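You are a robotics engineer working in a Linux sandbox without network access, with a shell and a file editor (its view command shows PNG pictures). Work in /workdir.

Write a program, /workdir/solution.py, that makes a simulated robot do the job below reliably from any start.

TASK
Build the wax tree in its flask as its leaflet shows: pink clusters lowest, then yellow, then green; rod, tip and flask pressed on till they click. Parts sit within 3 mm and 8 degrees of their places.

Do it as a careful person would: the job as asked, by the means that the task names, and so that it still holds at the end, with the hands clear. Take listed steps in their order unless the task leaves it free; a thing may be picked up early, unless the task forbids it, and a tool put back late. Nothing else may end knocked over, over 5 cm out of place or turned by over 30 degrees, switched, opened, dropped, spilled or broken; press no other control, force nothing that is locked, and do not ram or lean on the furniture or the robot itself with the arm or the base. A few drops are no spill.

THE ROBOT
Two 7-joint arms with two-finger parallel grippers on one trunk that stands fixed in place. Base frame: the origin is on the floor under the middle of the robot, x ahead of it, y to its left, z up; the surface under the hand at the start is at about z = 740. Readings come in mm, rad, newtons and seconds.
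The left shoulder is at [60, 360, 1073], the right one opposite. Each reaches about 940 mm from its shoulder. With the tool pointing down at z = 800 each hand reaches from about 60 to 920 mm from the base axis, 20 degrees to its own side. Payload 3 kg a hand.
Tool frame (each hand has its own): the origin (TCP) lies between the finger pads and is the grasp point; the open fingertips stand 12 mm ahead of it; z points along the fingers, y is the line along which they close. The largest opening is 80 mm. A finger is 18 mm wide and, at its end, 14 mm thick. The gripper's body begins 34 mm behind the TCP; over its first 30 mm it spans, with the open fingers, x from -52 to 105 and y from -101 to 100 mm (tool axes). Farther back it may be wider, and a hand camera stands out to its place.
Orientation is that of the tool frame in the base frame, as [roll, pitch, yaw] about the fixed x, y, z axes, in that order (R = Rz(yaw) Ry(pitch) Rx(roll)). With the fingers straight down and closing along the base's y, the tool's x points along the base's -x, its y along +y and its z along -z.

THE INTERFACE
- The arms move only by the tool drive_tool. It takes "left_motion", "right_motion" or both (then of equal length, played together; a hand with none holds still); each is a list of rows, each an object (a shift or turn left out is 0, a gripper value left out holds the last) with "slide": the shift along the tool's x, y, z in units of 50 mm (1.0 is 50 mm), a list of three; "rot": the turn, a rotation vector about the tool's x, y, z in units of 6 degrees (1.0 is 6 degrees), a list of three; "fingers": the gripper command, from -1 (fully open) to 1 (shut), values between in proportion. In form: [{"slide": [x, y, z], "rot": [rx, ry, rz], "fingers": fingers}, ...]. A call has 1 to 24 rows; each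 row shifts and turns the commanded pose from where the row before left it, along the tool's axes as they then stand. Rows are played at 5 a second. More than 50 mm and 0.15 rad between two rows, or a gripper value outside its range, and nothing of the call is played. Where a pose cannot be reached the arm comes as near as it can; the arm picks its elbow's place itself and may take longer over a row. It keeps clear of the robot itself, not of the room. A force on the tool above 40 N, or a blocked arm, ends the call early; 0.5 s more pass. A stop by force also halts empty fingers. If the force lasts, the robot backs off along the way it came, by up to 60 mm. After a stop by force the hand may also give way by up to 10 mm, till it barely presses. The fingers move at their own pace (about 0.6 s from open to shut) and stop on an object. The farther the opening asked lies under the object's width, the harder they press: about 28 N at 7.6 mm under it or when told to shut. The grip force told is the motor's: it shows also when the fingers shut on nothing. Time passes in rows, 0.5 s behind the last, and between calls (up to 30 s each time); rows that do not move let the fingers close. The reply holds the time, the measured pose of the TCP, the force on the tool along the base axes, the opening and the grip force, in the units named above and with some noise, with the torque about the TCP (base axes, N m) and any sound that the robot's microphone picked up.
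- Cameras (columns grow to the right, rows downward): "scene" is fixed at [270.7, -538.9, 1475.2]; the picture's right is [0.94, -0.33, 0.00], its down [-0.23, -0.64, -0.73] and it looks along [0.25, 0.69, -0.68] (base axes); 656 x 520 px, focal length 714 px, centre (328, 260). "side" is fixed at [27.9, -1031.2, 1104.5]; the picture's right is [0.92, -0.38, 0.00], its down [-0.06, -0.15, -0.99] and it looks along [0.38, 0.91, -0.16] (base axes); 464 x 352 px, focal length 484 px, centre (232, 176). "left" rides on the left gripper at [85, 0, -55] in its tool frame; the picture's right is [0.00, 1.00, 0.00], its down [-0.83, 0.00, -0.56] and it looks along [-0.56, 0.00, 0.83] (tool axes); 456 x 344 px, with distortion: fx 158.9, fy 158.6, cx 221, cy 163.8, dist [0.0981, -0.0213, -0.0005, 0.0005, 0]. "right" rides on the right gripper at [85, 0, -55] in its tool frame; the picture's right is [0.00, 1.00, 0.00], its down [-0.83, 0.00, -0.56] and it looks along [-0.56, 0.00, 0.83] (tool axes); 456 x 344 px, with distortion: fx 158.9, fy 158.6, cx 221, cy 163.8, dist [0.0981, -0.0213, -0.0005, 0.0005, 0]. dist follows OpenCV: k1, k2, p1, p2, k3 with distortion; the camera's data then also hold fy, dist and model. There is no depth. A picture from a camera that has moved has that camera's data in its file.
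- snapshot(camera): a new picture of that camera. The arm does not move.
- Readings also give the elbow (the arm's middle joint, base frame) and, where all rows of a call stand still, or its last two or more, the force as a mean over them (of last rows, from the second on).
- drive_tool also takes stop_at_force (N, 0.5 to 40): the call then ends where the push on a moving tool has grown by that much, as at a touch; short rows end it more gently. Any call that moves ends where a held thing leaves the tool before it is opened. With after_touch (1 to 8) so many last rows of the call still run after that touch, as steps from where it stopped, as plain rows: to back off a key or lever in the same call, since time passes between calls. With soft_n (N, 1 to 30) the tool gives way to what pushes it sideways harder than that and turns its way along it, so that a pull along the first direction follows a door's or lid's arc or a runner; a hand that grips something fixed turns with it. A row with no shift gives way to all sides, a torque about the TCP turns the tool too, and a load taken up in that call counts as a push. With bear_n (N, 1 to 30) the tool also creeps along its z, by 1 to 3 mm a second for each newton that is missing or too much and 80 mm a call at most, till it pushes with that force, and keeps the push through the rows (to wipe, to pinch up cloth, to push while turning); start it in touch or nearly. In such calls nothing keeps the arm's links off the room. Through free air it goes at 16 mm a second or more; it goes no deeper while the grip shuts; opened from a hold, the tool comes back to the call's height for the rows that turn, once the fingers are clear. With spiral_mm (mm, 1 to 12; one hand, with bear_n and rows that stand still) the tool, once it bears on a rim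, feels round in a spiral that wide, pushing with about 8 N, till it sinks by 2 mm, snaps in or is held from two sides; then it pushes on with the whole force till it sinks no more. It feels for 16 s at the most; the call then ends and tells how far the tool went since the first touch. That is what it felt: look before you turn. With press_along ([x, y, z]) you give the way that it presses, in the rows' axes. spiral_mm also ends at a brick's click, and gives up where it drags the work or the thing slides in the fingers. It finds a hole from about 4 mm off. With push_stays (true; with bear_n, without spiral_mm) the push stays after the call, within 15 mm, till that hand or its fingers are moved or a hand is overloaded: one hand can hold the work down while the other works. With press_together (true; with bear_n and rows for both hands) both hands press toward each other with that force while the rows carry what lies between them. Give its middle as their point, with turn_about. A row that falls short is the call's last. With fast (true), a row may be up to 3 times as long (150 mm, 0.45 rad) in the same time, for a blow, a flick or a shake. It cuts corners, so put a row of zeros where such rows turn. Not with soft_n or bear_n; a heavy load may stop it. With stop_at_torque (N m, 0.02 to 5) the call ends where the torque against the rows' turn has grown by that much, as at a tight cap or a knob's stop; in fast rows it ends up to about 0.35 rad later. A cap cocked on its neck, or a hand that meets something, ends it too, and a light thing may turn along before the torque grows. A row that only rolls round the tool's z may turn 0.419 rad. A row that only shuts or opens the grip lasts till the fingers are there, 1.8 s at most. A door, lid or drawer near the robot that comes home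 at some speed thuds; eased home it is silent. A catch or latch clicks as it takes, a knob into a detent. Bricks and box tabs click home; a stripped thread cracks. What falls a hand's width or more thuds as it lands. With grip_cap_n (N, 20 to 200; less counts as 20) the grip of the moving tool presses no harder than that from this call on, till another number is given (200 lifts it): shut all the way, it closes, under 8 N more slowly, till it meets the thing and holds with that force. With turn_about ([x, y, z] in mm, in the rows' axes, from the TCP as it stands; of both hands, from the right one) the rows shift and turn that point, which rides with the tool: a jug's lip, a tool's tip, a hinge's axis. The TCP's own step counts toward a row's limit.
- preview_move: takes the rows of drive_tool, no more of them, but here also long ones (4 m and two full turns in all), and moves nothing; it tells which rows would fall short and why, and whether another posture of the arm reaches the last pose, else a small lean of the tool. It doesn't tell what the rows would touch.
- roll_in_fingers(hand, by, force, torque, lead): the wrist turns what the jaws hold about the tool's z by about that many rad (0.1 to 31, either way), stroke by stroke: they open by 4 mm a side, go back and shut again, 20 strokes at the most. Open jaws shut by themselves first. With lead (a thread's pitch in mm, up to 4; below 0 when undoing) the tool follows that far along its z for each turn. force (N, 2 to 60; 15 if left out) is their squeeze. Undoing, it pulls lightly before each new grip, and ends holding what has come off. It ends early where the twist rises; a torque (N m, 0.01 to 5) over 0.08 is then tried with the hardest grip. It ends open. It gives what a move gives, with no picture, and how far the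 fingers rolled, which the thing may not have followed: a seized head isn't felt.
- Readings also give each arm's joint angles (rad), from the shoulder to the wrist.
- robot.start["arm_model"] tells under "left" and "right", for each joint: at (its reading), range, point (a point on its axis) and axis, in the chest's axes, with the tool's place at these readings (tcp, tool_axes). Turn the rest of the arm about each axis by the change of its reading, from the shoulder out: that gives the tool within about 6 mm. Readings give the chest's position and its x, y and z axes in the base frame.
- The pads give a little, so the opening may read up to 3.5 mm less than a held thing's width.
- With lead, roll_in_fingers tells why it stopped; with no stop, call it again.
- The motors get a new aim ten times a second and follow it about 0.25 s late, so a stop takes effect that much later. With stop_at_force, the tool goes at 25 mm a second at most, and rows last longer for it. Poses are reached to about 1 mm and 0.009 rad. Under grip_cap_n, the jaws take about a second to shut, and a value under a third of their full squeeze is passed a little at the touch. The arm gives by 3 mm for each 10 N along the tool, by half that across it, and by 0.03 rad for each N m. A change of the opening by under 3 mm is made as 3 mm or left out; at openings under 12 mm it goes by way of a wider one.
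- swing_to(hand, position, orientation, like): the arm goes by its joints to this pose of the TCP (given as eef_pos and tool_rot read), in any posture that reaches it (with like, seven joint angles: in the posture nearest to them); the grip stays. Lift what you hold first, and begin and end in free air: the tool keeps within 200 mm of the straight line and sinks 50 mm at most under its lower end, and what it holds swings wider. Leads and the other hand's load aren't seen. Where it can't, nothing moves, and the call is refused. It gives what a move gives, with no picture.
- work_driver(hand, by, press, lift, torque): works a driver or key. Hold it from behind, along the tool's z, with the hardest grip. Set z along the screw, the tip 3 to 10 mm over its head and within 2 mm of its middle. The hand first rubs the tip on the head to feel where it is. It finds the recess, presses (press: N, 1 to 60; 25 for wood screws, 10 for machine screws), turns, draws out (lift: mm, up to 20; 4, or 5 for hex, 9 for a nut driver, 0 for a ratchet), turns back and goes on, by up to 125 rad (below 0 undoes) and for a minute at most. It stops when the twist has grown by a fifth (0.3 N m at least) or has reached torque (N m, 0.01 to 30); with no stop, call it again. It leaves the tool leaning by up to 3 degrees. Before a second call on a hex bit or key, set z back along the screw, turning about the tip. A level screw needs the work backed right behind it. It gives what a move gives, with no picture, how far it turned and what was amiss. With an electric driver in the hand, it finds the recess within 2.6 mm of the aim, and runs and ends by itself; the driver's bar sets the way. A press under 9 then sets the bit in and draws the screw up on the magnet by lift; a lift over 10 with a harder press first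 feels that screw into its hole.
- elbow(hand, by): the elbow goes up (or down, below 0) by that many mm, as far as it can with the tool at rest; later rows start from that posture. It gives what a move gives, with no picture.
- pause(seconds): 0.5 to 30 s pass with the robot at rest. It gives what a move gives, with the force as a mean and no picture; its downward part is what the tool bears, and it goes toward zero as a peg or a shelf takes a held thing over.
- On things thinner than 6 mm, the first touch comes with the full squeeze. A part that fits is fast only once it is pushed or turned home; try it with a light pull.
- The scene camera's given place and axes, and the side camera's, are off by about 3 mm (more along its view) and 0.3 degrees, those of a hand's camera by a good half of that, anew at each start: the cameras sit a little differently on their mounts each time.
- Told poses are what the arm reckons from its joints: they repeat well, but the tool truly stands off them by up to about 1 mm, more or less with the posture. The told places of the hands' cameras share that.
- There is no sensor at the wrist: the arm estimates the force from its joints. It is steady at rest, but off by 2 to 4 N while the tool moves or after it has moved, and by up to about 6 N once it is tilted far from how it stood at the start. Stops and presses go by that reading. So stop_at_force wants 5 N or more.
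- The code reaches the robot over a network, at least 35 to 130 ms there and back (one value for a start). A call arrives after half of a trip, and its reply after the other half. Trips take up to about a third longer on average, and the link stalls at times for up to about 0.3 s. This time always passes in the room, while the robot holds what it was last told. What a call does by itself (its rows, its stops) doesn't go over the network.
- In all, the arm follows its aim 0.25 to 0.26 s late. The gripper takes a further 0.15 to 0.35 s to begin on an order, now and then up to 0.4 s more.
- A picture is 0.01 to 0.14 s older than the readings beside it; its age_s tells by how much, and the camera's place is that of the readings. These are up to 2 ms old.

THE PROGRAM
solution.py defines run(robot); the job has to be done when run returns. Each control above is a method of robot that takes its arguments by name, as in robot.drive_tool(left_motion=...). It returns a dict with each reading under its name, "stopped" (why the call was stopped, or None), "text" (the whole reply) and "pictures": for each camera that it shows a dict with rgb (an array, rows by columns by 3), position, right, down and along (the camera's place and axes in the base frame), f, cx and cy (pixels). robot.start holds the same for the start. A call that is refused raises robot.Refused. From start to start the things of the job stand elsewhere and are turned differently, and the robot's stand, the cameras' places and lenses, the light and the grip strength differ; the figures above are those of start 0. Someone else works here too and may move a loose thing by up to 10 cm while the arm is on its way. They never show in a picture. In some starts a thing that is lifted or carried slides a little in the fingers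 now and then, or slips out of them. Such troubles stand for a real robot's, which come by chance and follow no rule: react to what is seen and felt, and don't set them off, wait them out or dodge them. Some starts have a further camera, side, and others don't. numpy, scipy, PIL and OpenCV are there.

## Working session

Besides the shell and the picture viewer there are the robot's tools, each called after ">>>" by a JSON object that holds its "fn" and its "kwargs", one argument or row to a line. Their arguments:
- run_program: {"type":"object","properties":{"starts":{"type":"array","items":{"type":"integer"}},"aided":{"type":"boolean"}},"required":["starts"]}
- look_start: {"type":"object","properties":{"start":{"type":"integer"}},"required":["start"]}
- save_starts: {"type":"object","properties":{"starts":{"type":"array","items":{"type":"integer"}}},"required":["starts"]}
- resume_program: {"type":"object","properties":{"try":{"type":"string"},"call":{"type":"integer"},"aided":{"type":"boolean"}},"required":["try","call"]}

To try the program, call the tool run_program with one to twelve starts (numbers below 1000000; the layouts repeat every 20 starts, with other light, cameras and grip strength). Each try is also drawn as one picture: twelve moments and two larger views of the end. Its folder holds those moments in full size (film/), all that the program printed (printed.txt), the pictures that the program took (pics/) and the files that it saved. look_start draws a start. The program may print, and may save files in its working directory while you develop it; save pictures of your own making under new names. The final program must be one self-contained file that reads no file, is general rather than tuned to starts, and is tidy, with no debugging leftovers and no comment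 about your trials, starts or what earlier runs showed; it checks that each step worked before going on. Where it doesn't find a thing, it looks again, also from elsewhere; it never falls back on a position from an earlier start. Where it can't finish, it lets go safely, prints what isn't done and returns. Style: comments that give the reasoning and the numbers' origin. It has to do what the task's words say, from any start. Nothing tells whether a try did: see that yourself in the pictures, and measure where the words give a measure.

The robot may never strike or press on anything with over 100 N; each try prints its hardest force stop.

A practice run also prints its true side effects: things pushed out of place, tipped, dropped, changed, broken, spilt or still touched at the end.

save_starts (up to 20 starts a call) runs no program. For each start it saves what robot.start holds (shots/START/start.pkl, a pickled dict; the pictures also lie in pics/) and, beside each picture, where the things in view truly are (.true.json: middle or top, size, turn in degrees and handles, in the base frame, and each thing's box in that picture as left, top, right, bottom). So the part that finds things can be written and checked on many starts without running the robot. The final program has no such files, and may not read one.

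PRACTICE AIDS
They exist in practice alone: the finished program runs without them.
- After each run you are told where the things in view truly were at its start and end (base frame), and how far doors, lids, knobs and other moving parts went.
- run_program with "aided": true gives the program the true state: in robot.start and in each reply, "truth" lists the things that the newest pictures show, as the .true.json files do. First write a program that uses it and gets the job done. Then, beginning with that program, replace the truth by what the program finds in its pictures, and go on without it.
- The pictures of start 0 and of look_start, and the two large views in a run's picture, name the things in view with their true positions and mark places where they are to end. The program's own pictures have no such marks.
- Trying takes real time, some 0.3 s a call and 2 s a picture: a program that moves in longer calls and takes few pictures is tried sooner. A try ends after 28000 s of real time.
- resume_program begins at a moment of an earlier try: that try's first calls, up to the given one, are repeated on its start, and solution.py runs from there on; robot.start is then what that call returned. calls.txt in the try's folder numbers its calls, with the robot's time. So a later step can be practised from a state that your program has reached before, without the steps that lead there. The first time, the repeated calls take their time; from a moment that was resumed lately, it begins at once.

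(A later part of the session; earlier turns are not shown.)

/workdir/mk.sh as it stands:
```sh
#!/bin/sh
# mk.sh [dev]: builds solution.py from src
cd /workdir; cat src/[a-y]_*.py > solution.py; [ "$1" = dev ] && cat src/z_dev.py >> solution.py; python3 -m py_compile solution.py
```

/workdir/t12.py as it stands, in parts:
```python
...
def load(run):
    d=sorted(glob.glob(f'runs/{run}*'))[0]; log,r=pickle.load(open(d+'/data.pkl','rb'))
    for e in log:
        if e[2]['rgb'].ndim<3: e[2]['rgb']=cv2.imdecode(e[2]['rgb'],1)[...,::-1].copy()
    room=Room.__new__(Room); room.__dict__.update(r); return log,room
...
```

>>> {"fn": "run_program", "kwargs": {
  "starts": [1080,1081,1082,1083,1084,1085,1086,1087,1088,1089]
}}

```text
start 1080: the program ran to its end; ended at 1102 s after 724 calls; force stops 1, the hardest at 40 N; side effects: none; picture: runs/119_start1080/film.png
truly, at the start (base frame, mm): sprue base middle [491.0, 105.0, 748.0], turned 65.0 degrees; bead cluster middle [367.0, 120.0, 746.0], turned 156.0 degrees; bead cluster middle [442.0, 384.0, 746.0], turned 33.0 degrees; disc cluster middle [552.0, 324.0, 746.0], turned -86.0 degrees; disc cluster middle [410.0, 202.0, 746.0], turned -12.0 degrees; earring cluster middle [400.0, 50.0, 746.0], turned 108.0 degrees; earring cluster middle [329.0, 207.0, 746.0], turned -122.0 degrees; earring cluster middle [657.0, 357.0, 746.0], turned 104.0 degrees; earring cluster middle [301.0, 50.0, 746.0], turned 142.0 degrees; flask sleeve middle [638.0, 202.0, 757.0], turned -121.0 degrees; sprue rod middle [555.0, 20.0, 805.0], turned -90.0 degrees; wax tip middle [594.0, 118.0, 747.0], turned -49.0 degrees; casting flask middle [534.0, -126.0, 770.0], turned 91.0 degrees; hatch panel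 middle [540.0, -263.0, 786.0], turned 180.0 degrees; barrel panel middle [540.0, -305.0, 786.0], turned 0.0 degrees; barrel panel middle [540.0, -343.0, 786.0], turned 0.0 degrees
truly, at the end (base frame, mm): sprue base middle [351.0, -89.0, 748.0], turned 66.0 degrees; earring cluster middle [351.0, -88.0, 843.0], turned 121.0 degrees; flask sleeve middle [351.0, -89.0, 877.0], turned -121.0 degrees; sprue rod middle [351.0, -89.0, 802.0], turned -90.0 degrees; wax tip middle [351.0, -89.0, 857.0], turned -49.0 degrees; casting flask middle [351.0, -89.0, 809.0], turned 90.0 degrees; end plate middle [408.0, -280.0, 753.0], turned -90.0 degrees; hatch panel middle [540.0, -263.0, 786.0], turned 180.0 degrees; barrel panel middle [540.0, -305.0, 786.0], turned 0.0 degrees; barrel panel middle [540.0, -343.0, 786.0], turned 0.0 degrees; shaft spacer middle [375.0, -398.0, 751.0], turned -90.0 degrees; bearing bush middle [308.0, -425.0, 748.0], turned -90.0 degrees; contact ring middle [365.0, -454.0, 746.0], turned -90.0 degrees; barrel cage middle [490.0, -480.0, 816.0], turned -90.0 degrees; barrel panel middle [540.0, -617.0, 786.0], turned 0.0 degrees; drive gear middle [410.0, -680.0, 751.0], turned -78.0 degrees
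The tree stands in its flask.

start 1081: the program ran to its end; ended at 1328 s after 912 calls; force stops 0; side effects: none; picture: runs/119_start1081/film.png
truly, at the start (base frame, mm): sprue base middle [734.0, 231.0, 748.0], turned 81.0 degrees; bead cluster middle [745.0, 124.0, 746.0], turned -64.0 degrees; bead cluster middle [649.0, 152.0, 746.0], turned 2.0 degrees; disc cluster middle [592.0, 388.0, 746.0], turned 114.0 degrees; disc cluster middle [851.0, 326.0, 746.0], turned -56.0 degrees; earring cluster middle [566.0, 129.0, 746.0], turned 56.0 degrees; earring cluster middle [559.0, 239.0, 746.0], turned 94.0 degrees; earring cluster middle [622.0, 307.0, 746.0], turned 101.0 degrees; earring cluster middle [583.0, 7.0, 746.0], turned 119.0 degrees; flask sleeve middle [626.0, -125.0, 757.0], turned 75.0 degrees; sprue rod middle [755.0, 20.0, 805.0], turned -90.0 degrees; wax tip middle [630.0, 94.0, 747.0], turned 17.0 degrees; casting flask middle [795.0, -117.0, 770.0], turned -92.0 degrees
truly, at the end (base frame, mm): sprue base middle [670.0, 230.0, 748.0], turned 51.0 degrees; bead cluster middle [670.0, 230.0, 776.0], turned 90.0 degrees; bead cluster middle [670.0, 230.0, 766.0], turned 0.0 degrees; disc cluster middle [670.0, 230.0, 787.0], turned -178.0 degrees; disc cluster middle [670.0, 230.0, 798.0], turned -88.0 degrees; earring cluster middle [670.0, 230.0, 821.0], turned 91.0 degrees; earring cluster middle [670.0, 230.0, 810.0], turned 0.0 degrees; earring cluster middle [670.0, 230.0, 843.0], turned 92.0 degrees; earring cluster middle [670.0, 230.0, 832.0], turned -177.0 degrees; flask sleeve middle [670.0, 230.0, 877.0], turned 46.0 degrees; sprue rod middle [670.0, 230.0, 802.0], turned -91.0 degrees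; wax tip middle [670.0, 230.0, 857.0], turned -90.0 degrees; casting flask middle [670.0, 230.0, 809.0], turned 31.0 degrees; wax tree leaflet middle [1012.0, 148.0, 873.0], turned -90.0 degrees; bearing bush middle [508.0, -425.0, 748.0], turned -90.0 degrees
Step 11 (tip): the tip is not where it should be.
Step 12 (flask): stopped in row 4 (left hand): the held thing left the tool; the commanded pose is now the measured one.
The tree stands in its flask.

start 1082: the program ran to its end; ended at 1112 s after 711 calls; force stops 0; side effects: none; picture: runs/119_start1082/film.png
truly, at the start (base frame, mm): sprue base middle [408.0, -88.0, 748.0], turned -1.0 degrees; bead cluster middle [518.0, 177.0, 746.0], turned 97.0 degrees; bead cluster middle [523.0, 456.0, 746.0], turned 37.0 degrees; disc cluster middle [609.0, 358.0, 746.0], turned -169.0 degrees; disc cluster middle [343.0, 26.0, 746.0], turned 82.0 degrees; earring cluster middle [542.0, 265.0, 746.0], turned 105.0 degrees; earring cluster middle [442.0, 269.0, 746.0], turned -10.0 degrees; earring cluster middle [524.0, 393.0, 746.0], turned -174.0 degrees; earring cluster middle [411.0, 208.0, 746.0], turned -102.0 degrees; flask sleeve middle [507.0, 78.0, 757.0], turned 31.0 degrees; sprue rod middle [605.0, 70.0, 805.0], turned -90.0 degrees; wax tip middle [442.0, 342.0, 747.0], turned -50.0 degrees; casting flask middle [621.0, -110.0, 770.0], turned -129.0 degrees; hatch panel middle [590.0, -213.0, 786.0], turned 180.0 degrees; barrel panel middle [590.0, -255.0, 786.0], turned 0.0 degrees; barrel panel middle [590.0, -293.0, 786.0], turned 0.0 degrees
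truly, at the end (base frame, mm): sprue base middle [449.0, -10.0, 748.0], turned -91.0 degrees; bead cluster middle [450.0, -10.0, 776.0], turned -58.0 degrees; bead cluster middle [450.0, -10.0, 766.0], turned 32.0 degrees; disc cluster middle [450.0, -10.0, 787.0], turned 32.0 degrees; disc cluster middle [450.0, -10.0, 798.0], turned 122.0 degrees; earring cluster middle [450.0, -10.0, 821.0], turned -58.0 degrees; earring cluster middle [450.0, -10.0, 832.0], turned -149.0 degrees; earring cluster middle [450.0, -10.0, 810.0], turned 32.0 degrees; earring cluster middle [450.0, -10.0, 843.0], turned 121.0 degrees; flask sleeve middle [450.0, -10.0, 877.0], turned 29.0 degrees; sprue rod middle [449.0, -10.0, 802.0], turned -90.0 degrees; wax tip middle [449.0, -10.0, 857.0], turned -50.0 degrees; casting flask middle [449.0, -10.0, 809.0], turned 105.0 degrees; hatch panel middle [590.0, -213.0, 786.0], turned 180.0 degrees; end plate middle [458.0, -230.0, 753.0], turned -90.0 degrees; barrel panel middle [590.0, -255.0, 786.0], turned 0.0 degrees
Step 13 (sleeve): the sleeve is not where it should be.
The tree stands in its flask.

start 1083: the program ran to its end; ended at 1231 s after 826 calls; force stops 0; side effects: none; picture: runs/119_start1083/film.png
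truly, at the start (base frame, mm): sprue base middle [386.0, 56.0, 748.0], turned 145.0 degrees; bead cluster middle [423.0, 467.0, 746.0], turned -52.0 degrees; bead cluster middle [369.0, 273.0, 746.0], turned 162.0 degrees; disc cluster middle [445.0, 153.0, 746.0], turned 41.0 degrees; disc cluster middle [605.0, 54.0, 746.0], turned -107.0 degrees; earring cluster middle [593.0, 365.0, 746.0], turned 178.0 degrees; earring cluster middle [539.0, 210.0, 746.0], turned 20.0 degrees; earring cluster middle [601.0, 442.0, 746.0], turned -137.0 degrees; earring cluster middle [660.0, 300.0, 746.0], turned 134.0 degrees; flask sleeve middle [497.0, 23.0, 757.0], turned -8.0 degrees; sprue rod middle [605.0, 120.0, 805.0], turned -90.0 degrees; wax tip middle [546.0, 136.0, 747.0], turned -83.0 degrees; casting flask middle [659.0, -57.0, 770.0], turned 26.0 degrees; hatch panel middle [590.0, -163.0, 786.0], turned 180.0 degrees; barrel panel middle [590.0, -205.0, 786.0], turned 0.0 degrees; end plate middle [458.0, -180.0, 753.0], turned -90.0 degrees
truly, at the end (base frame, mm): sprue base middle [364.0, 37.0, 748.0], turned 145.0 degrees; bead cluster middle [364.0, 37.0, 766.0], turned 0.0 degrees; bead cluster middle [364.0, 36.0, 776.0], turned -89.0 degrees; disc cluster middle [363.0, 36.0, 787.0], turned 1.0 degrees; disc cluster middle [363.0, 37.0, 798.0], turned -90.0 degrees; earring cluster middle [363.0, 37.0, 810.0], turned 0.0 degrees; earring cluster middle [363.0, 37.0, 832.0], turned 2.0 degrees; earring cluster middle [364.0, 37.0, 821.0], turned -90.0 degrees; earring cluster middle [364.0, 36.0, 843.0], turned 92.0 degrees; flask sleeve middle [364.0, 36.0, 877.0], turned -10.0 degrees; sprue rod middle [364.0, 37.0, 802.0], turned -89.0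 degrees; wax tip middle [364.0, 37.0, 857.0], turned -173.0 degrees; casting flask middle [364.0, 37.0, 809.0], turned 46.0 degrees; end plate middle [458.0, -180.0, 753.0], turned -90.0 degrees; hatch panel middle [590.0, -163.0, 786.0], turned 180.0 degrees; barrel panel middle [590.0, -205.0, 786.0], turned 0.0 degrees
Step 1 (base): the base is not where it should be.
The tree stands in its flask.

start 1084: the program ran to its end; ended at 1261 s after 866 calls; force stops 0; side effects: none; picture: runs/119_start1084/film.png
truly, at the start (base frame, mm): sprue base middle [722.0, 251.0, 748.0], turned -166.0 degrees; bead cluster middle [566.0, 416.0, 746.0], turned 173.0 degrees; bead cluster middle [646.0, 162.0, 746.0], turned -151.0 degrees; disc cluster middle [598.0, 86.0, 746.0], turned -42.0 degrees; disc cluster middle [385.0, 266.0, 746.0], turned -99.0 degrees; earring cluster middle [648.0, 346.0, 746.0], turned 40.0 degrees; earring cluster middle [562.0, 232.0, 746.0], turned 144.0 degrees; earring cluster middle [522.0, -2.0, 746.0], turned -1.0 degrees; earring cluster middle [413.0, 116.0, 746.0], turned -90.0 degrees; flask sleeve middle [439.0, -84.0, 757.0], turned -154.0 degrees; sprue rod middle [655.0, 20.0, 805.0], turned -90.0 degrees; wax tip middle [517.0, 163.0, 747.0], turned -144.0 degrees; casting flask middle [643.0, -125.0, 770.0], turned 148.0 degrees; hatch panel middle [640.0, -263.0, 786.0], turned 180.0 degrees; barrel panel middle [640.0, -305.0, 786.0], turned 0.0 degrees; barrel panel middle [640.0, -343.0, 786.0], turned 0.0 degrees
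truly, at the end (base frame, mm): sprue base middle [490.0, 331.0, 748.0], turned -154.0 degrees; bead cluster middle [490.0, 331.0, 776.0], turned 119.0 degrees; bead cluster middle [490.0, 332.0, 766.0], turned -151.0 degrees; disc cluster middle [490.0, 332.0, 787.0], turned 28.0 degrees; disc cluster middle [490.0, 331.0, 798.0], turned 117.0 degrees; earring cluster middle [489.0, 331.0, 810.0], turned 27.0 degrees; earring cluster middle [489.0, 332.0, 832.0], turned -153.0 degrees; earring cluster middle [489.0, 331.0, 843.0], turned -63.0 degrees; earring cluster middle [490.0, 331.0, 821.0], turned 117.0 degrees; flask sleeve middle [490.0, 331.0, 877.0], turned -155.0 degrees; sprue rod middle [490.0, 331.0, 802.0], turned -90.0 degrees; wax tip middle [490.0, 331.0, 857.0], turned -144.0 degrees; casting flask middle [490.0, 331.0, 809.0], turned 48.0 degrees; bearing bush middle [408.0, -425.0, 748.0], turned -90.0 degrees; contact ring middle [465.0, -454.0, 746.0], turned -90.0 degrees; shaft spacer middle [475.0, -398.0, 751.0], turned -90.0 degrees
Step 1 (base): stopped in row 6 (left hand): the held thing left the tool; the commanded pose is now the measured one.
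Step 12 (flask): stopped in row 5 (left hand): the held thing left the tool; the commanded pose is now the measured one.
The tree stands in its flask.

start 1085: the program ran to its end; ended at 1315 s after 886 calls; force stops 0; side effects: none; picture: runs/119_start1085/film.png
truly, at the start (base frame, mm): sprue base middle [491.0, 181.0, 748.0], turned 155.0 degrees; bead cluster middle [451.0, 297.0, 746.0], turned -86.0 degrees; bead cluster middle [502.0, 516.0, 746.0], turned -168.0 degrees; disc cluster middle [642.0, 328.0, 746.0], turned -126.0 degrees; disc cluster middle [578.0, 24.0, 746.0], turned 143.0 degrees; earring cluster middle [593.0, 258.0, 746.0], turned 18.0 degrees; earring cluster middle [666.0, 175.0, 746.0], turned 47.0 degrees; earring cluster middle [394.0, 157.0, 746.0], turned -30.0 degrees; earring cluster middle [556.0, 325.0, 746.0], turned -177.0 degrees; flask sleeve middle [344.0, 307.0, 757.0], turned 153.0 degrees; sprue rod middle [605.0, 120.0, 805.0], turned -90.0 degrees; wax tip middle [573.0, 176.0, 747.0], turned -119.0 degrees; casting flask middle [415.0, -13.0, 770.0], turned 76.0 degrees; end plate middle [458.0, -180.0, 753.0], turned -90.0 degrees; hatch panel middle [590.0, -163.0, 786.0], turned 180.0 degrees; barrel panel middle [590.0, -205.0, 786.0], turned 0.0 degrees
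truly, at the end (base frame, mm): sprue base middle [491.0, 181.0, 748.0], turned 155.0 degrees; bead cluster middle [492.0, 181.0, 776.0], turned 75.0 degrees; bead cluster middle [492.0, 181.0, 766.0], turned 165.0 degrees; disc cluster middle [491.0, 181.0, 787.0], turned -15.0 degrees; disc cluster middle [491.0, 181.0, 798.0], turned 77.0 degrees; earring cluster middle [491.0, 181.0, 832.0], turned 165.0 degrees; earring cluster middle [491.0, 181.0, 843.0], turned 74.0 degrees; earring cluster middle [491.0, 181.0, 821.0], turned 75.0 degrees; earring cluster middle [491.0, 181.0, 810.0], turned 167.0 degrees; flask sleeve middle [491.0, 181.0, 877.0], turned 153.0 degrees; sprue rod middle [491.0, 181.0, 802.0], turned -90.0 degrees; wax tip middle [491.0, 181.0, 857.0], turned 165.0 degrees; casting flask middle [491.0, 181.0, 809.0], turned 120.0 degrees; wax tree leaflet middle [853.0, 159.0, 873.0], turned -91.0 degrees; hatch panel middle [590.0, -163.0, 786.0], turned 180.0 degrees; bearing bush middle [358.0, -325.0, 748.0], turned -90.0 degrees
Step 12 (flask): stopped in row 10 (left hand): the held thing left the tool; the commanded pose is now the measured one.
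The tree stands in its flask.

start 1086: the program ran to its end; ended at 1075 s after 712 calls; force stops 0; side effects: none; picture: runs/119_start1086/film.png
truly, at the start (base frame, mm): sprue base middle [514.0, -51.0, 748.0], turned -122.0 degrees; bead cluster middle [799.0, 232.0, 746.0], turned -118.0 degrees; bead cluster middle [503.0, 46.0, 746.0], turned -137.0 degrees; disc cluster middle [492.0, 261.0, 746.0], turned 123.0 degrees; disc cluster middle [642.0, 26.0, 746.0], turned -57.0 degrees; earring cluster middle [828.0, 171.0, 746.0], turned -175.0 degrees; earring cluster middle [610.0, 153.0, 746.0], turned -51.0 degrees; earring cluster middle [721.0, 381.0, 746.0], turned 164.0 degrees; earring cluster middle [597.0, 305.0, 746.0], turned 21.0 degrees; flask sleeve middle [648.0, -65.0, 757.0], turned -34.0 degrees; sprue rod middle [755.0, 20.0, 805.0], turned -90.0 degrees; wax tip middle [743.0, 201.0, 747.0], turned -24.0 degrees; casting flask middle [790.0, -120.0, 770.0], turned 11.0 degrees; end plate middle [608.0, -280.0, 753.0], turned -90.0 degrees; shaft spacer middle [575.0, -398.0, 751.0], turned -90.0 degrees; bearing bush middle [508.0, -425.0, 748.0], turned -90.0 degrees
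truly, at the end (base frame, mm): sprue base middle [514.0, -51.0, 748.0], turned -122.0 degrees; bead cluster middle [514.0, -51.0, 776.0], turned -120.0 degrees; bead cluster middle [515.0, -51.0, 766.0], turned 150.0 degrees; disc cluster middle [515.0, -51.0, 787.0], turned -29.0 degrees; disc cluster middle [514.0, -51.0, 798.0], turned 60.0 degrees; earring cluster middle [515.0, -51.0, 843.0], turned 59.0 degrees; earring cluster middle [515.0, -51.0, 832.0], turned 149.0 degrees; earring cluster middle [515.0, -51.0, 810.0], turned -30.0 degrees; earring cluster middle [515.0, -51.0, 821.0], turned 60.0 degrees; flask sleeve middle [515.0, -51.0, 877.0], turned -35.0 degrees; sprue rod middle [514.0, -51.0, 802.0], turned -90.0 degrees; wax tip middle [514.0, -51.0, 857.0], turned -24.0 degrees; casting flask middle [514.0, -51.0, 809.0], turned 150.0 degrees; end plate middle [608.0, -280.0, 753.0], turned -90.0 degrees; hatch panel middle [740.0, -263.0, 786.0], turned 180.0 degrees; barrel panel middle [740.0, -305.0, 786.0], turned 0.0 degrees
The tree stands in its flask.

start 1087: the program ran to its end; ended at 1050 s after 691 calls; force stops 0; side effects: none; picture: runs/119_start1087/film.png
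truly, at the start (base frame, mm): sprue base middle [435.0, 115.0, 748.0], turned -3.0 degrees; bead cluster middle [583.0, -112.0, 746.0], turned 25.0 degrees; bead cluster middle [445.0, 214.0, 746.0], turned -102.0 degrees; disc cluster middle [699.0, 73.0, 746.0], turned -14.0 degrees; disc cluster middle [445.0, -133.0, 746.0], turned 164.0 degrees; earring cluster middle [487.0, 313.0, 746.0], turned -110.0 degrees; earring cluster middle [604.0, 186.0, 746.0], turned -62.0 degrees; earring cluster middle [696.0, 194.0, 746.0], turned -171.0 degrees; earring cluster middle [506.0, 199.0, 746.0], turned -96.0 degrees; flask sleeve middle [403.0, 4.0, 757.0], turned 17.0 degrees; sprue rod middle [655.0, 20.0, 805.0], turned -90.0 degrees; wax tip middle [631.0, 68.0, 747.0], turned -11.0 degrees; casting flask middle [536.0, 68.0, 770.0], turned 81.0 degrees; hatch panel middle [640.0, -263.0, 786.0], turned 180.0 degrees; barrel panel middle [640.0, -305.0, 786.0], turned 0.0 degrees; barrel panel middle [640.0, -343.0, 786.0], turned 0.0 degrees
truly, at the end (base frame, mm): sprue base middle [631.0, 331.0, 748.0], turned -2.0 degrees; bead cluster middle [631.0, 331.0, 776.0], turned -88.0 degrees; bead cluster middle [631.0, 331.0, 766.0], turned -178.0 degrees; disc cluster middle [631.0, 330.0, 798.0], turned -89.0 degrees; disc cluster middle [631.0, 331.0, 787.0], turned -178.0 degrees; earring cluster middle [631.0, 331.0, 810.0], turned -175.0 degrees; earring cluster middle [631.0, 331.0, 832.0], turned -177.0 degrees; earring cluster middle [631.0, 331.0, 843.0], turned 93.0 degrees; flask sleeve middle [631.0, 330.0, 877.0], turned 17.0 degrees; sprue rod middle [631.0, 331.0, 802.0], turned -90.0 degrees; wax tip middle [631.0, 331.0, 857.0],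 turned -11.0 degrees; casting flask middle [631.0, 331.0, 809.0], turned 86.0 degrees; wax tree leaflet middle [887.0, 185.0, 873.0], turned -97.0 degrees; bearing bush middle [408.0, -425.0, 748.0], turned -90.0 degrees; contact ring middle [465.0, -454.0, 746.0], turned -90.0 degrees; shaft spacer middle [475.0, -398.0, 751.0], turned -90.0 degrees
The tree stands in its flask.

start 1088: the program ran to its end; ended at 1468 s after 966 calls; force stops 1, the hardest at 41 N; side effects: none; picture: runs/119_start1088/film.png
truly, at the start (base frame, mm): sprue base middle [511.0, -74.0, 748.0], turned -82.0 degrees; bead cluster middle [290.0, 242.0, 746.0], turned 103.0 degrees; bead cluster middle [563.0, 142.0, 746.0], turned 57.0 degrees; disc cluster middle [457.0, 246.0, 746.0], turned -36.0 degrees; disc cluster middle [544.0, 401.0, 746.0], turned -165.0 degrees; earring cluster middle [627.0, 35.0, 746.0], turned -153.0 degrees; earring cluster middle [650.0, 132.0, 746.0], turned 9.0 degrees; earring cluster middle [382.0, 222.0, 746.0], turned -128.0 degrees; earring cluster middle [576.0, 311.0, 746.0], turned -64.0 degrees; flask sleeve middle [461.0, 165.0, 757.0], turned 3.0 degrees; sprue rod middle [555.0, 20.0, 805.0], turned -90.0 degrees; wax tip middle [583.0, -113.0, 747.0], turned 41.0 degrees; casting flask middle [336.0, -111.0, 770.0], turned -162.0 degrees; hatch panel middle [540.0, -263.0, 786.0], turned 180.0 degrees; barrel panel middle [540.0, -305.0, 786.0], turned 0.0 degrees; barrel panel middle [540.0, -343.0, 786.0], turned 0.0 degrees
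truly, at the end (base frame, mm): sprue base middle [330.0, 71.0, 748.0], turned -77.0 degrees; bead cluster middle [331.0, 72.0, 776.0], turned -123.0 degrees; bead cluster middle [331.0, 72.0, 766.0], turned -33.0 degrees; disc cluster middle [331.0, 72.0, 787.0], turned 147.0 degrees; earring cluster middle [331.0, 72.0, 832.0], turned 144.0 degrees; earring cluster middle [331.0, 72.0, 843.0], turned -126.0 degrees; earring cluster middle [331.0, 71.0, 810.0], turned 147.0 degrees; flask sleeve middle [331.0, 72.0, 877.0], turned 2.0 degrees; sprue rod middle [330.0, 71.0, 802.0], turned -85.0 degrees; wax tip middle [330.0, 71.0, 857.0], turned 46.0 degrees; casting flask middle [330.0, 71.0, 809.0], turned -15.0 degrees; bearing bush middle [308.0, -425.0, 748.0], turned -90.0 degrees; contact ring middle [365.0, -454.0, 746.0], turned -90.0 degrees; shaft spacer middle [375.0, -398.0, 751.0], turned -90.0 degrees; barrel cage middle [490.0, -480.0, 816.0], turned -90.0 degrees; end plate middle [408.0, -280.0, 753.0], turned -90.0 degrees
Step 12 (flask): the left hand stays 5 mm short of its aim.
Step 12 (flask): the flask has shifted in the fingers.
The tree stands in its flask.

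start 1089: the program ran to its end; ended at 1308 s after 880 calls; force stops 0; side effects: none; picture: runs/119_start1089/film.png
truly, at the start (base frame, mm): sprue base middle [481.0, 395.0, 748.0], turned -138.0 degrees; bead cluster middle [637.0, 85.0, 746.0], turned -88.0 degrees; bead cluster middle [640.0, 232.0, 746.0], turned -92.0 degrees; disc cluster middle [324.0, 89.0, 746.0], turned -75.0 degrees; disc cluster middle [317.0, -31.0, 746.0], turned -43.0 degrees; earring cluster middle [618.0, 304.0, 746.0], turned -165.0 degrees; earring cluster middle [433.0, 225.0, 746.0], turned 42.0 degrees; earring cluster middle [455.0, -23.0, 746.0], turned -27.0 degrees; earring cluster middle [394.0, 100.0, 746.0], turned -47.0 degrees; flask sleeve middle [548.0, 153.0, 757.0], turned -24.0 degrees; sprue rod middle [555.0, 20.0, 805.0], turned -90.0 degrees; wax tip middle [656.0, 13.0, 747.0], turned -133.0 degrees; casting flask middle [623.0, -91.0, 770.0], turned 52.0 degrees; wax tree leaflet middle [800.0, 147.0, 873.0], turned -89.0 degrees; hatch panel middle [540.0, -263.0, 786.0], turned 180.0 degrees; barrel panel middle [540.0, -305.0, 786.0], turned 0.0 degrees
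truly, at the end (base frame, mm): sprue base middle [488.0, 330.0, 748.0], turned -138.0 degrees; bead cluster middle [489.0, 330.0, 776.0], turned -1.0 degrees; bead cluster middle [489.0, 330.0, 766.0], turned -91.0 degrees; disc cluster middle [489.0, 330.0, 798.0], turned -1.0 degrees; disc cluster middle [489.0, 330.0, 787.0], turned 89.0 degrees; earring cluster middle [488.0, 330.0, 843.0], turned -180.0 degrees; earring cluster middle [488.0, 330.0, 832.0], turned 89.0 degrees; earring cluster middle [488.0, 330.0, 810.0], turned 89.0 degrees; earring cluster middle [488.0, 330.0, 821.0], turned -1.0 degrees; flask sleeve middle [488.0, 330.0, 877.0], turned -26.0 degrees; sprue rod middle [488.0, 330.0, 802.0], turned -90.0 degrees; wax tip middle [488.0, 330.0, 857.0], turned 154.0 degrees; casting flask middle [488.0, 330.0, 809.0], turned 45.0 degrees; wax tree leaflet middle [800.0, 147.0, 873.0], turned -89.0 degrees; bearing bush middle [308.0, -425.0, 748.0], turned -90.0 degrees; contact ring middle [365.0, -454.0, 746.0], turned -90.0 degrees
The tree stands in its flask.
```

```bash
cd /workdir && ./mk.sh; cmp solution.py solution_119.py && echo same; wc -l solution.py; cat t52.py; ls runs/119_start1080 runs/119_start1080/pics | head -80
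```

```text
same
1784 solution.py
from off import *
# t52.py RUNDIR x y : crops of all views down the rod
d=sys.argv[1]; F=np.array([float(sys.argv[2]),float(sys.argv[3]),810]); ims=[]
for n in nums(d):
    p,t=pic(d,n)
    if np.linalg.norm(np.array(p['position'])[:2]-F[:2])<8 and p['position'][2]<960:
        v=view(d,n); x,y=v.project(F); r=58
        M=np.array([[r/110,0,x-r],[0,r/110,y-r]])
        im=cv2.warpAffine(np.clip(p['rgb'][...,::-1]*1.5,0,255).astype(np.uint8),M,(220,220),flags=cv2.INTER_CUBIC|cv2.WARP_INVERSE_MAP); cv2.putText(im,str(n),(4,14),0,.5,(0,255,255),1); ims.append(im)
while len(ims)%5: ims.append(ims[0]*0)
cv2.imwrite('v/a.png',np.vstack([np.hstack(ims[i:i+5]) for i in range(0,len(ims),5)]))
runs/119_start1080:
calls.txt
film
film.png
pics
printed.txt
solution.py

runs/119_start1080/pics:
000_left.json
000_left.png
000_right.json
000_right.png
000_scene.json
000_scene.png
000_side.json
000_side.png
006_left.json
006_left.png
009_left.json
009_left.png
013_left.json
013_left.png
016_left.json
016_left.png
020_left.json
020_left.png
023_left.json
023_left.png
027_left.json
027_left.png
030_left.json
030_left.png
034_left.json
034_left.png
039_left.json
039_left.png
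046_left.json
046_left.png
055_left.json
055_left.png
068_left.json
068_left.png
076_left.json
076_left.png
080_left.json
080_left.png
086_left.json
086_left.png
096_left.json
096_left.png
115_left.json
115_left.png
122_left.json
122_left.png
127_left.json
127_left.png
133_left.json
133_left.png
143_left.json
143_left.png
148_left.json
148_left.png
158_left.json
158_left.png
165_left.json
165_left.png
171_left.json
171_left.png
176_left.json
176_left.png
182_left.json
182_left.png
192_left.json
192_left.png
195_left.json
195_left.png
204_left.json
204_left.png
210_left.json
```

```bash
cd /workdir && python3 t52.py runs/119_start1080 351 -89 && cp v/a.png v/a1080.png; python3 t52.py runs/119_start1087 631 331 && cp v/a.png v/a1087.png; python3 t52.py runs/119_start1088 331 71 && cp v/a.png v/a1088.png; cat runs/119_start1080/printed.txt; grep -n -i "force" runs/119_start1080/calls.txt | head -20
```

```text
The tree stands in its flask.
```

View /workdir/v/a1080.png

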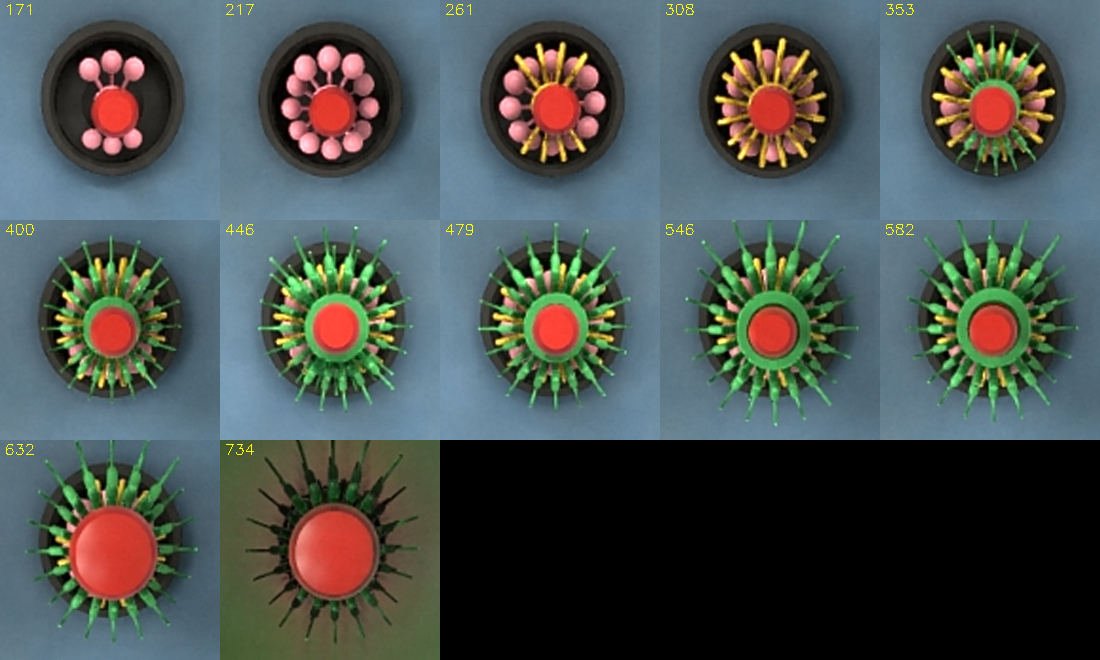

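View /workdir/v/a1087.png

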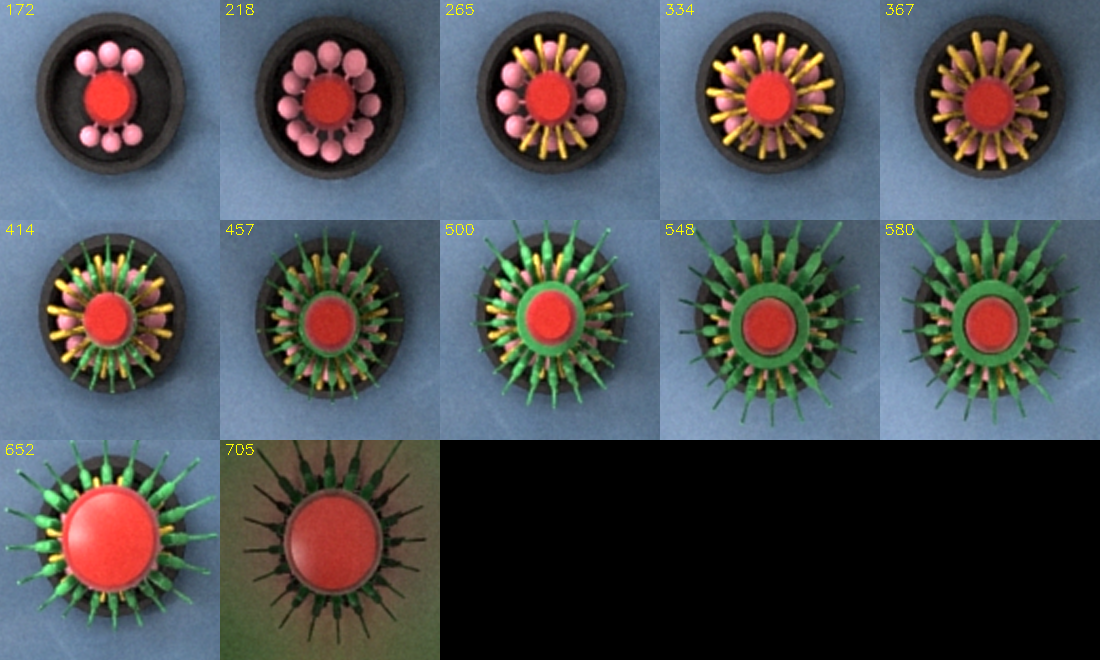

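View /workdir/v/a1088.png

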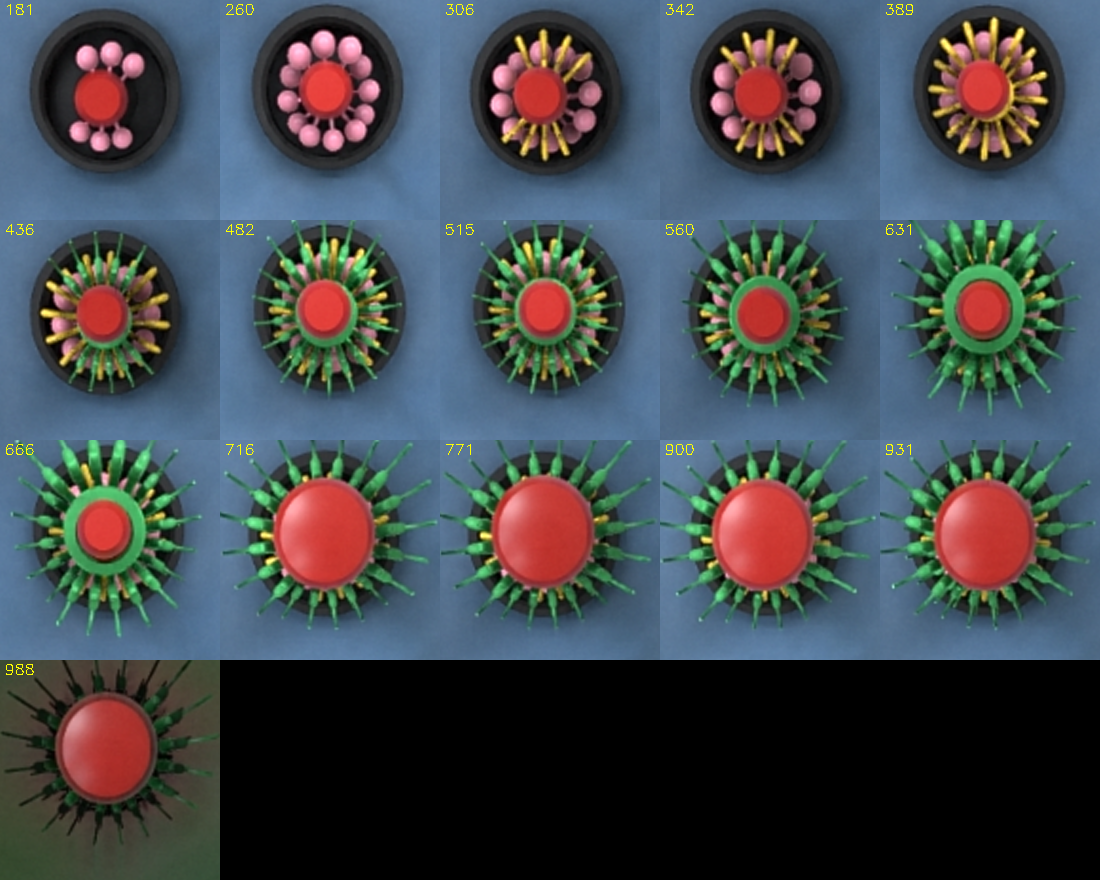

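```bash
cd /workdir && for s in 1080 1081 1082 1083 1084 1085 1086 1087 1088 1089; do echo "== $s"; cat runs/119_start$s/printed.txt; cmp runs/119_start$s/solution.py solution.py; done; grep -n -i -E "truth|open\(|imwrite|pickle|debug|start [0-9]|earlier run|trial" solution.py; python3 -m pyflakes solution.py 2>&1 | head; sed -n 1,60p solution.py
```

```text
== 1080
The tree stands in its flask.
== 1081
Step 11 (tip): the tip is not where it should be.
Step 12 (flask): stopped in row 4 (left hand): the held thing left the tool; the commanded pose is now the measured one.
The tree stands in its flask.
== 1082
Step 13 (sleeve): the sleeve is not where it should be.
The tree stands in its flask.
== 1083
Step 1 (base): the base is not where it should be.
The tree stands in its flask.
== 1084
Step 1 (base): stopped in row 6 (left hand): the held thing left the tool; the commanded pose is now the measured one.
Step 12 (flask): stopped in row 5 (left hand): the held thing left the tool; the commanded pose is now the measured one.
The tree stands in its flask.
== 1085
Step 12 (flask): stopped in row 10 (left hand): the held thing left the tool; the commanded pose is now the measured one.
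The tree stands in its flask.
== 1086
The tree stands in its flask.
== 1087
The tree stands in its flask.
== 1088
Step 12 (flask): the left hand stays 5 mm short of its aim.
Step 12 (flask): the flask has shifted in the fingers.
The tree stands in its flask.
== 1089
The tree stands in its flask.
python3.13: No module named pyflakes
"""Builds the wax tree in its flask, in the order of the leaflet.

    1 base   2 rod, pressed in   3 two pink   4 two yellow   5 four green clusters,
    each a quarter turn from the one below   6 tip, pressed on   7 flask, pressed on   8 sleeve

Parts are found by fitting their outlines to the hand camera's pictures. Every grip is chosen from
many by its clearance from the other things, and every step is looked at before the next begins.
Lengths are in mm and angles in rad, in the base frame unless a comment says otherwise.
"""
import itertools
from typing import NamedTuple

import cv2
import numpy as np
from scipy import ndimage, optimize, stats
from scipy.spatial import ConvexHull, cKDTree
from scipy.spatial.transform import Rotation

TABLE = 740.0                      # height of the table top, given with the robot
UP = np.array([0.0, 0.0, 1.0])
DOWN = np.diag([-1.0, 1.0, -1.0])  # tool axes with the fingers down, closing along the base's y
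deg = np.radians


class Unfinished(Exception):
    """The job cannot go on."""


def turn(vector):
    return Rotation.from_rotvec(vector).as_matrix()


def turn_of(matrix):
    return Rotation.from_matrix(matrix).as_rotvec()


def wrap(angle, period=2 * np.pi):
    return (angle + period / 2) % period - period / 2


def pose(position, axes=np.eye(3)):
    frame = np.eye(4)
    frame[:3, :3], frame[:3, 3] = axes, position
    return frame


def shifted(frame, shift):
    return pose(shift) @ frame


def spun(frame, angle, about):
    """The frame turned about the vertical through that point."""
    return pose(about, turn(angle * UP)) @ shifted(frame, -about)


def place(frame, points):
    return points @ frame[:3, :3].T + frame[:3, 3]


def distance(frame, other):
```

```bash
cd /workdir && cat rs2.sh; cat mk.sh; cat e31.py | head -60; for s in 1080 1087 1088; do tail -3 runs/119_start$s/calls.txt | cut -c1-200; done; grep -n -E "^ *(734|632) " runs/119_start1080/calls.txt | cut -c1-200; grep -n -E "^ *(705|652) " runs/119_start1087/calls.txt | cut -c1-200; grep -n -E "^ *(988|931) " runs/119_start1088/calls.txt | cut -c1-200
```

```text
#!/bin/sh
# rs2.sh START files... : dev build + START + files
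cd /workdir; ./mk.sh dev; python3 -c "
import pickle
s=pickle.load(open('shots/$1/start.pkl','rb')); print('\nSTART=%r'%{k:s[k] for k in ('arm_model','chest position','chest axes')})" >> solution.py
shift; cat "$@" >> solution.py; python3 -m py_compile solution.py
#!/bin/sh
# mk.sh [dev]: builds solution.py from src
cd /workdir; cat src/[a-y]_*.py > solution.py; [ "$1" = dev ] && cat src/z_dev.py >> solution.py; python3 -m py_compile solution.py

_rt2 = Job.read_turns
def read_turns(self):
    r = _rt2(self)
    if self.of('flask', 'built'): print('in flask', r, np.degrees(np.diff(self.deviations())[-1]).round(1), G.get('m'))
    return r
Job.read_turns = read_turns
_tw3 = Job.twist
def twist(self, level, angle):
    if level == 7: print('twist 7', np.degrees(angle).round(1), 'tip' * len(self.of('tip', 'built')))
    _tw3(self, level, angle)
Job.twist = twist
722 1100.9 s drive_tool
723 1100.9 s snapshot
724 1102.0 s drive_tool
689 1048.7 s drive_tool
690 1048.8 s snapshot
691 1049.9 s drive_tool
963 1466.8 s drive_tool
964 1466.9 s snapshot
965 1467.9 s drive_tool
632:632 965.2 s drive_tool
652:652 991.2 s swing_to
931:931 1425.6 s drive_tool
```

```bash
cd /workdir && cat p2c.py; for a in "1080 734" "1080 632" "1087 705" "1087 652" "1088 988" "1088 931"; do set -- $a; echo $a; python3 p2c.py runs/119_start$1 $2; done; python3 - <<'E'
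import json,glob
f=sorted(glob.glob('shots/1006/pics/*scene.true.json')+glob.glob('shots/1006/*scene*.true.json'))[0]
t=json.load(open(f)); print(json.dumps(t)[:1500])
E
```

```text
import sys,glob,os
d=sys.argv[1]
N=[n for n in sorted(int(os.path.basename(f).split('_')[0]) for f in glob.glob(d+'/pics/*.png')) if n>0]
C=[l.split() for l in open(d+'/calls.txt') if 'snapshot' in l]
for n in map(int,sys.argv[2:]): print(n,C[N.index(n)])
1080 734
734 ['679', '1035.0', 's', 'snapshot']
1080 632
632 ['580', '885.5', 's', 'snapshot']
1087 705
705 ['650', '987.9', 's', 'snapshot']
1087 652
652 ['598', '913.9', 's', 'snapshot']
1088 988
988 ['923', '1410.9', 's', 'snapshot']
1088 931
931 ['868', '1315.7', 's', 'snapshot']
{"time_s": 0.0, "things": [{"name": "sprue base", "centre": [514.0, -51.0, 748.0], "size": [73.0, 73.0, 16.0], "yaw": -122.0, "tilt": 0, "foot_top_z": [740.0, 756.0], "box": [169, 304, 223, 347]}, {"name": "bead cluster", "centre": [799.0, 232.0, 746.0], "size": [46.0, 30.0, 11.0], "yaw": -118.0, "tilt": 0, "foot_top_z": [740.0, 751.0], "box": [442, 272, 472, 291]}, {"name": "bead cluster", "centre": [503.0, 46.0, 746.0], "size": [46.0, 30.0, 11.0], "yaw": -137.0, "tilt": 0, "foot_top_z": [740.0, 751.0], "box": [217, 277, 247, 295]}, {"name": "disc cluster", "centre": [492.0, 261.0, 746.0], "size": [45.0, 28.0, 11.0], "yaw": 123.0, "tilt": 0, "foot_top_z": [740.0, 751.0], "box": [292, 209, 308, 226]}, {"name": "disc cluster", "centre": [642.0, 26.0, 746.0], "size": [45.0, 28.0, 11.0], "yaw": -57.0, "tilt": 0, "foot_top_z": [740.0, 751.0], "box": [291, 313, 311, 337]}, {"name": "earring cluster", "centre": [828.0, 171.0, 746.0], "size": [47.0, 29.0, 12.0], "yaw": -175.0, "tilt": 0, "foot_top_z": [740.0, 752.0], "box": [445, 300, 477, 320]}, {"name": "earring cluster",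 "centre": [610.0, 153.0, 746.0], "size": [47.0, 29.0, 12.0], "yaw": -51.0, "tilt": 0, "foot_top_z": [740.0, 752.0], "box": [316, 261, 335, 280]}, {"name": "earring cluster", "centre": [721.0, 381.0, 746.0], "size": [47.0, 29.0, 12.0], "yaw": 164.0, "tilt": 0, "foot_top_z": [740.0, 752.0], "box": [431, 214, 458, 229]}, {"name": "earring cluster", "centre": [597.0, 305.0, 746.0], "size": [47.0, 29.0, 12.0], "yaw": 
```

```bash
cd /workdir && cat > probe_end.py <<'E'
def run(robot):
    seen = {}
    def note(r):
        t = r.get('truth') or []
        if isinstance(t, dict):
            t = t.get('things') or [x for v in t.values() for x in (v['things'] if isinstance(v, dict) else v)]
        for x in t:
            c = x.get('centre')
            if c and any(k in x['name'] for k in ('cluster', 'base', 'rod', 'tip', 'flask')):
                seen[(round(c[2]), x['name'])] = (c, x.get('yaw'), x.get('tilt'))
    note(robot.start)
    hand = [k for k in robot.start['pictures'] if k in ('left', 'right')][0]
    for cam in ('scene', 'side'):
        try: note(robot.snapshot(camera=cam))
        except robot.Refused: pass
    import numpy as np
    from scipy.spatial.transform import Rotation
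    R = Rotation.from_euler('xyz', robot.start[hand + '_tool_rot']).as_matrix()
    at = np.zeros(3)
    for up in (0, 40):
        for r in (12, 24):
            for a in np.arange(0, 6.28, 0.785):
                to = np.array([r * np.cos(a), r * np.sin(a), up])
                d = R.T @ (to - at) / 100; at = to
                robot.drive_tool(**{hand + '_motion': [{'slide': d.tolist()}] * 2})
                note(robot.snapshot(camera=hand))
                if sum('cluster' in k[1] for k in seen) >= 8: break
    for k in sorted(seen): print(k[1], seen[k])
E
cp probe_end.py solution.py
```

```text
(no output)
```

>>> {"fn": "resume_program", "kwargs": {
  "try": "119_start1080",
  "call": 679,
  "aided": true
}}

```text
start 1080: the program ran to its end; ended at 1040 s after 10 calls; force stops 1, the hardest at 40 N; side effects: none; picture: runs/120_start1080/film.png
truly, at the start (base frame, mm): sprue base middle [491.0, 105.0, 748.0], turned 65.0 degrees; bead cluster middle [367.0, 120.0, 746.0], turned 156.0 degrees; bead cluster middle [442.0, 384.0, 746.0], turned 33.0 degrees; disc cluster middle [552.0, 324.0, 746.0], turned -86.0 degrees; disc cluster middle [410.0, 202.0, 746.0], turned -12.0 degrees; earring cluster middle [400.0, 50.0, 746.0], turned 108.0 degrees; earring cluster middle [329.0, 207.0, 746.0], turned -122.0 degrees; earring cluster middle [657.0, 357.0, 746.0], turned 104.0 degrees; earring cluster middle [301.0, 50.0, 746.0], turned 142.0 degrees; flask sleeve middle [638.0, 202.0, 757.0], turned -121.0 degrees; sprue rod middle [555.0, 20.0, 805.0], turned -90.0 degrees; wax tip middle [594.0, 118.0, 747.0], turned -49.0 degrees; casting flask middle [534.0, -126.0, 770.0], turned 91.0 degrees; hatch panel middle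 [540.0, -263.0, 786.0], turned 180.0 degrees; barrel panel middle [540.0, -305.0, 786.0], turned 0.0 degrees; barrel panel middle [540.0, -343.0, 786.0], turned 0.0 degrees
truly, at the end (base frame, mm): sprue base middle [351.0, -89.0, 748.0], turned 66.0 degrees; bead cluster middle [351.0, -89.0, 776.0], turned -57.0 degrees; bead cluster middle [351.0, -89.0, 766.0], turned 30.0 degrees; disc cluster middle [351.0, -89.0, 787.0], turned 32.0 degrees; disc cluster middle [351.0, -88.0, 798.0], turned 122.0 degrees; earring cluster middle [351.0, -89.0, 821.0], turned -59.0 degrees; earring cluster middle [351.0, -88.0, 843.0], turned 120.0 degrees; earring cluster middle [351.0, -89.0, 810.0], turned 31.0 degrees; earring cluster middle [351.0, -89.0, 832.0], turned -150.0 degrees; flask sleeve middle [638.0, 202.0, 757.0], turned -121.0 degrees; wax tip middle [351.0, -89.0, 857.0], turned -49.0 degrees; casting flask middle [351.0, -89.0, 809.0], turned 90.0 degrees; end plate middle [408.0, -280.0, 753.0], turned -90.0 degrees; hatch panel middle [540.0, -263.0, 786.0], turned 180.0 degrees; barrel panel middle [540.0, -305.0, 786.0], turned 0.0 degrees; barrel panel middle [540.0, -343.0, 786.0], turned 0.0 degrees
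sprue base ([351.0, -89.0, 748.0], 66.0, 0)
flask sleeve ([638.0, 202.0, 757.0], -121.0, 0)
bead cluster ([351.0, -89.0, 766.0], 30.0, 0)
bead cluster ([351.0, -89.0, 776.0], -57.0, 0)
disc cluster ([351.0, -89.0, 787.0], 32.0, 0)
disc cluster ([351.0, -88.0, 798.0], 122.0, 0)
sprue rod ([351.0, -89.0, 802.0], -90.0, 0)
casting flask ([351.0, -89.0, 809.0], 90.0, 0)
earring cluster ([351.0, -89.0, 810.0], 31.0, 0)
earring cluster ([351.0, -89.0, 821.0], -59.0, 0)
earring cluster ([351.0, -89.0, 832.0], -150.0, 0)
earring cluster ([351.0, -88.0, 843.0], 120.0, 0)
wax tip ([351.0, -89.0, 857.0], -49.0, 0)
```

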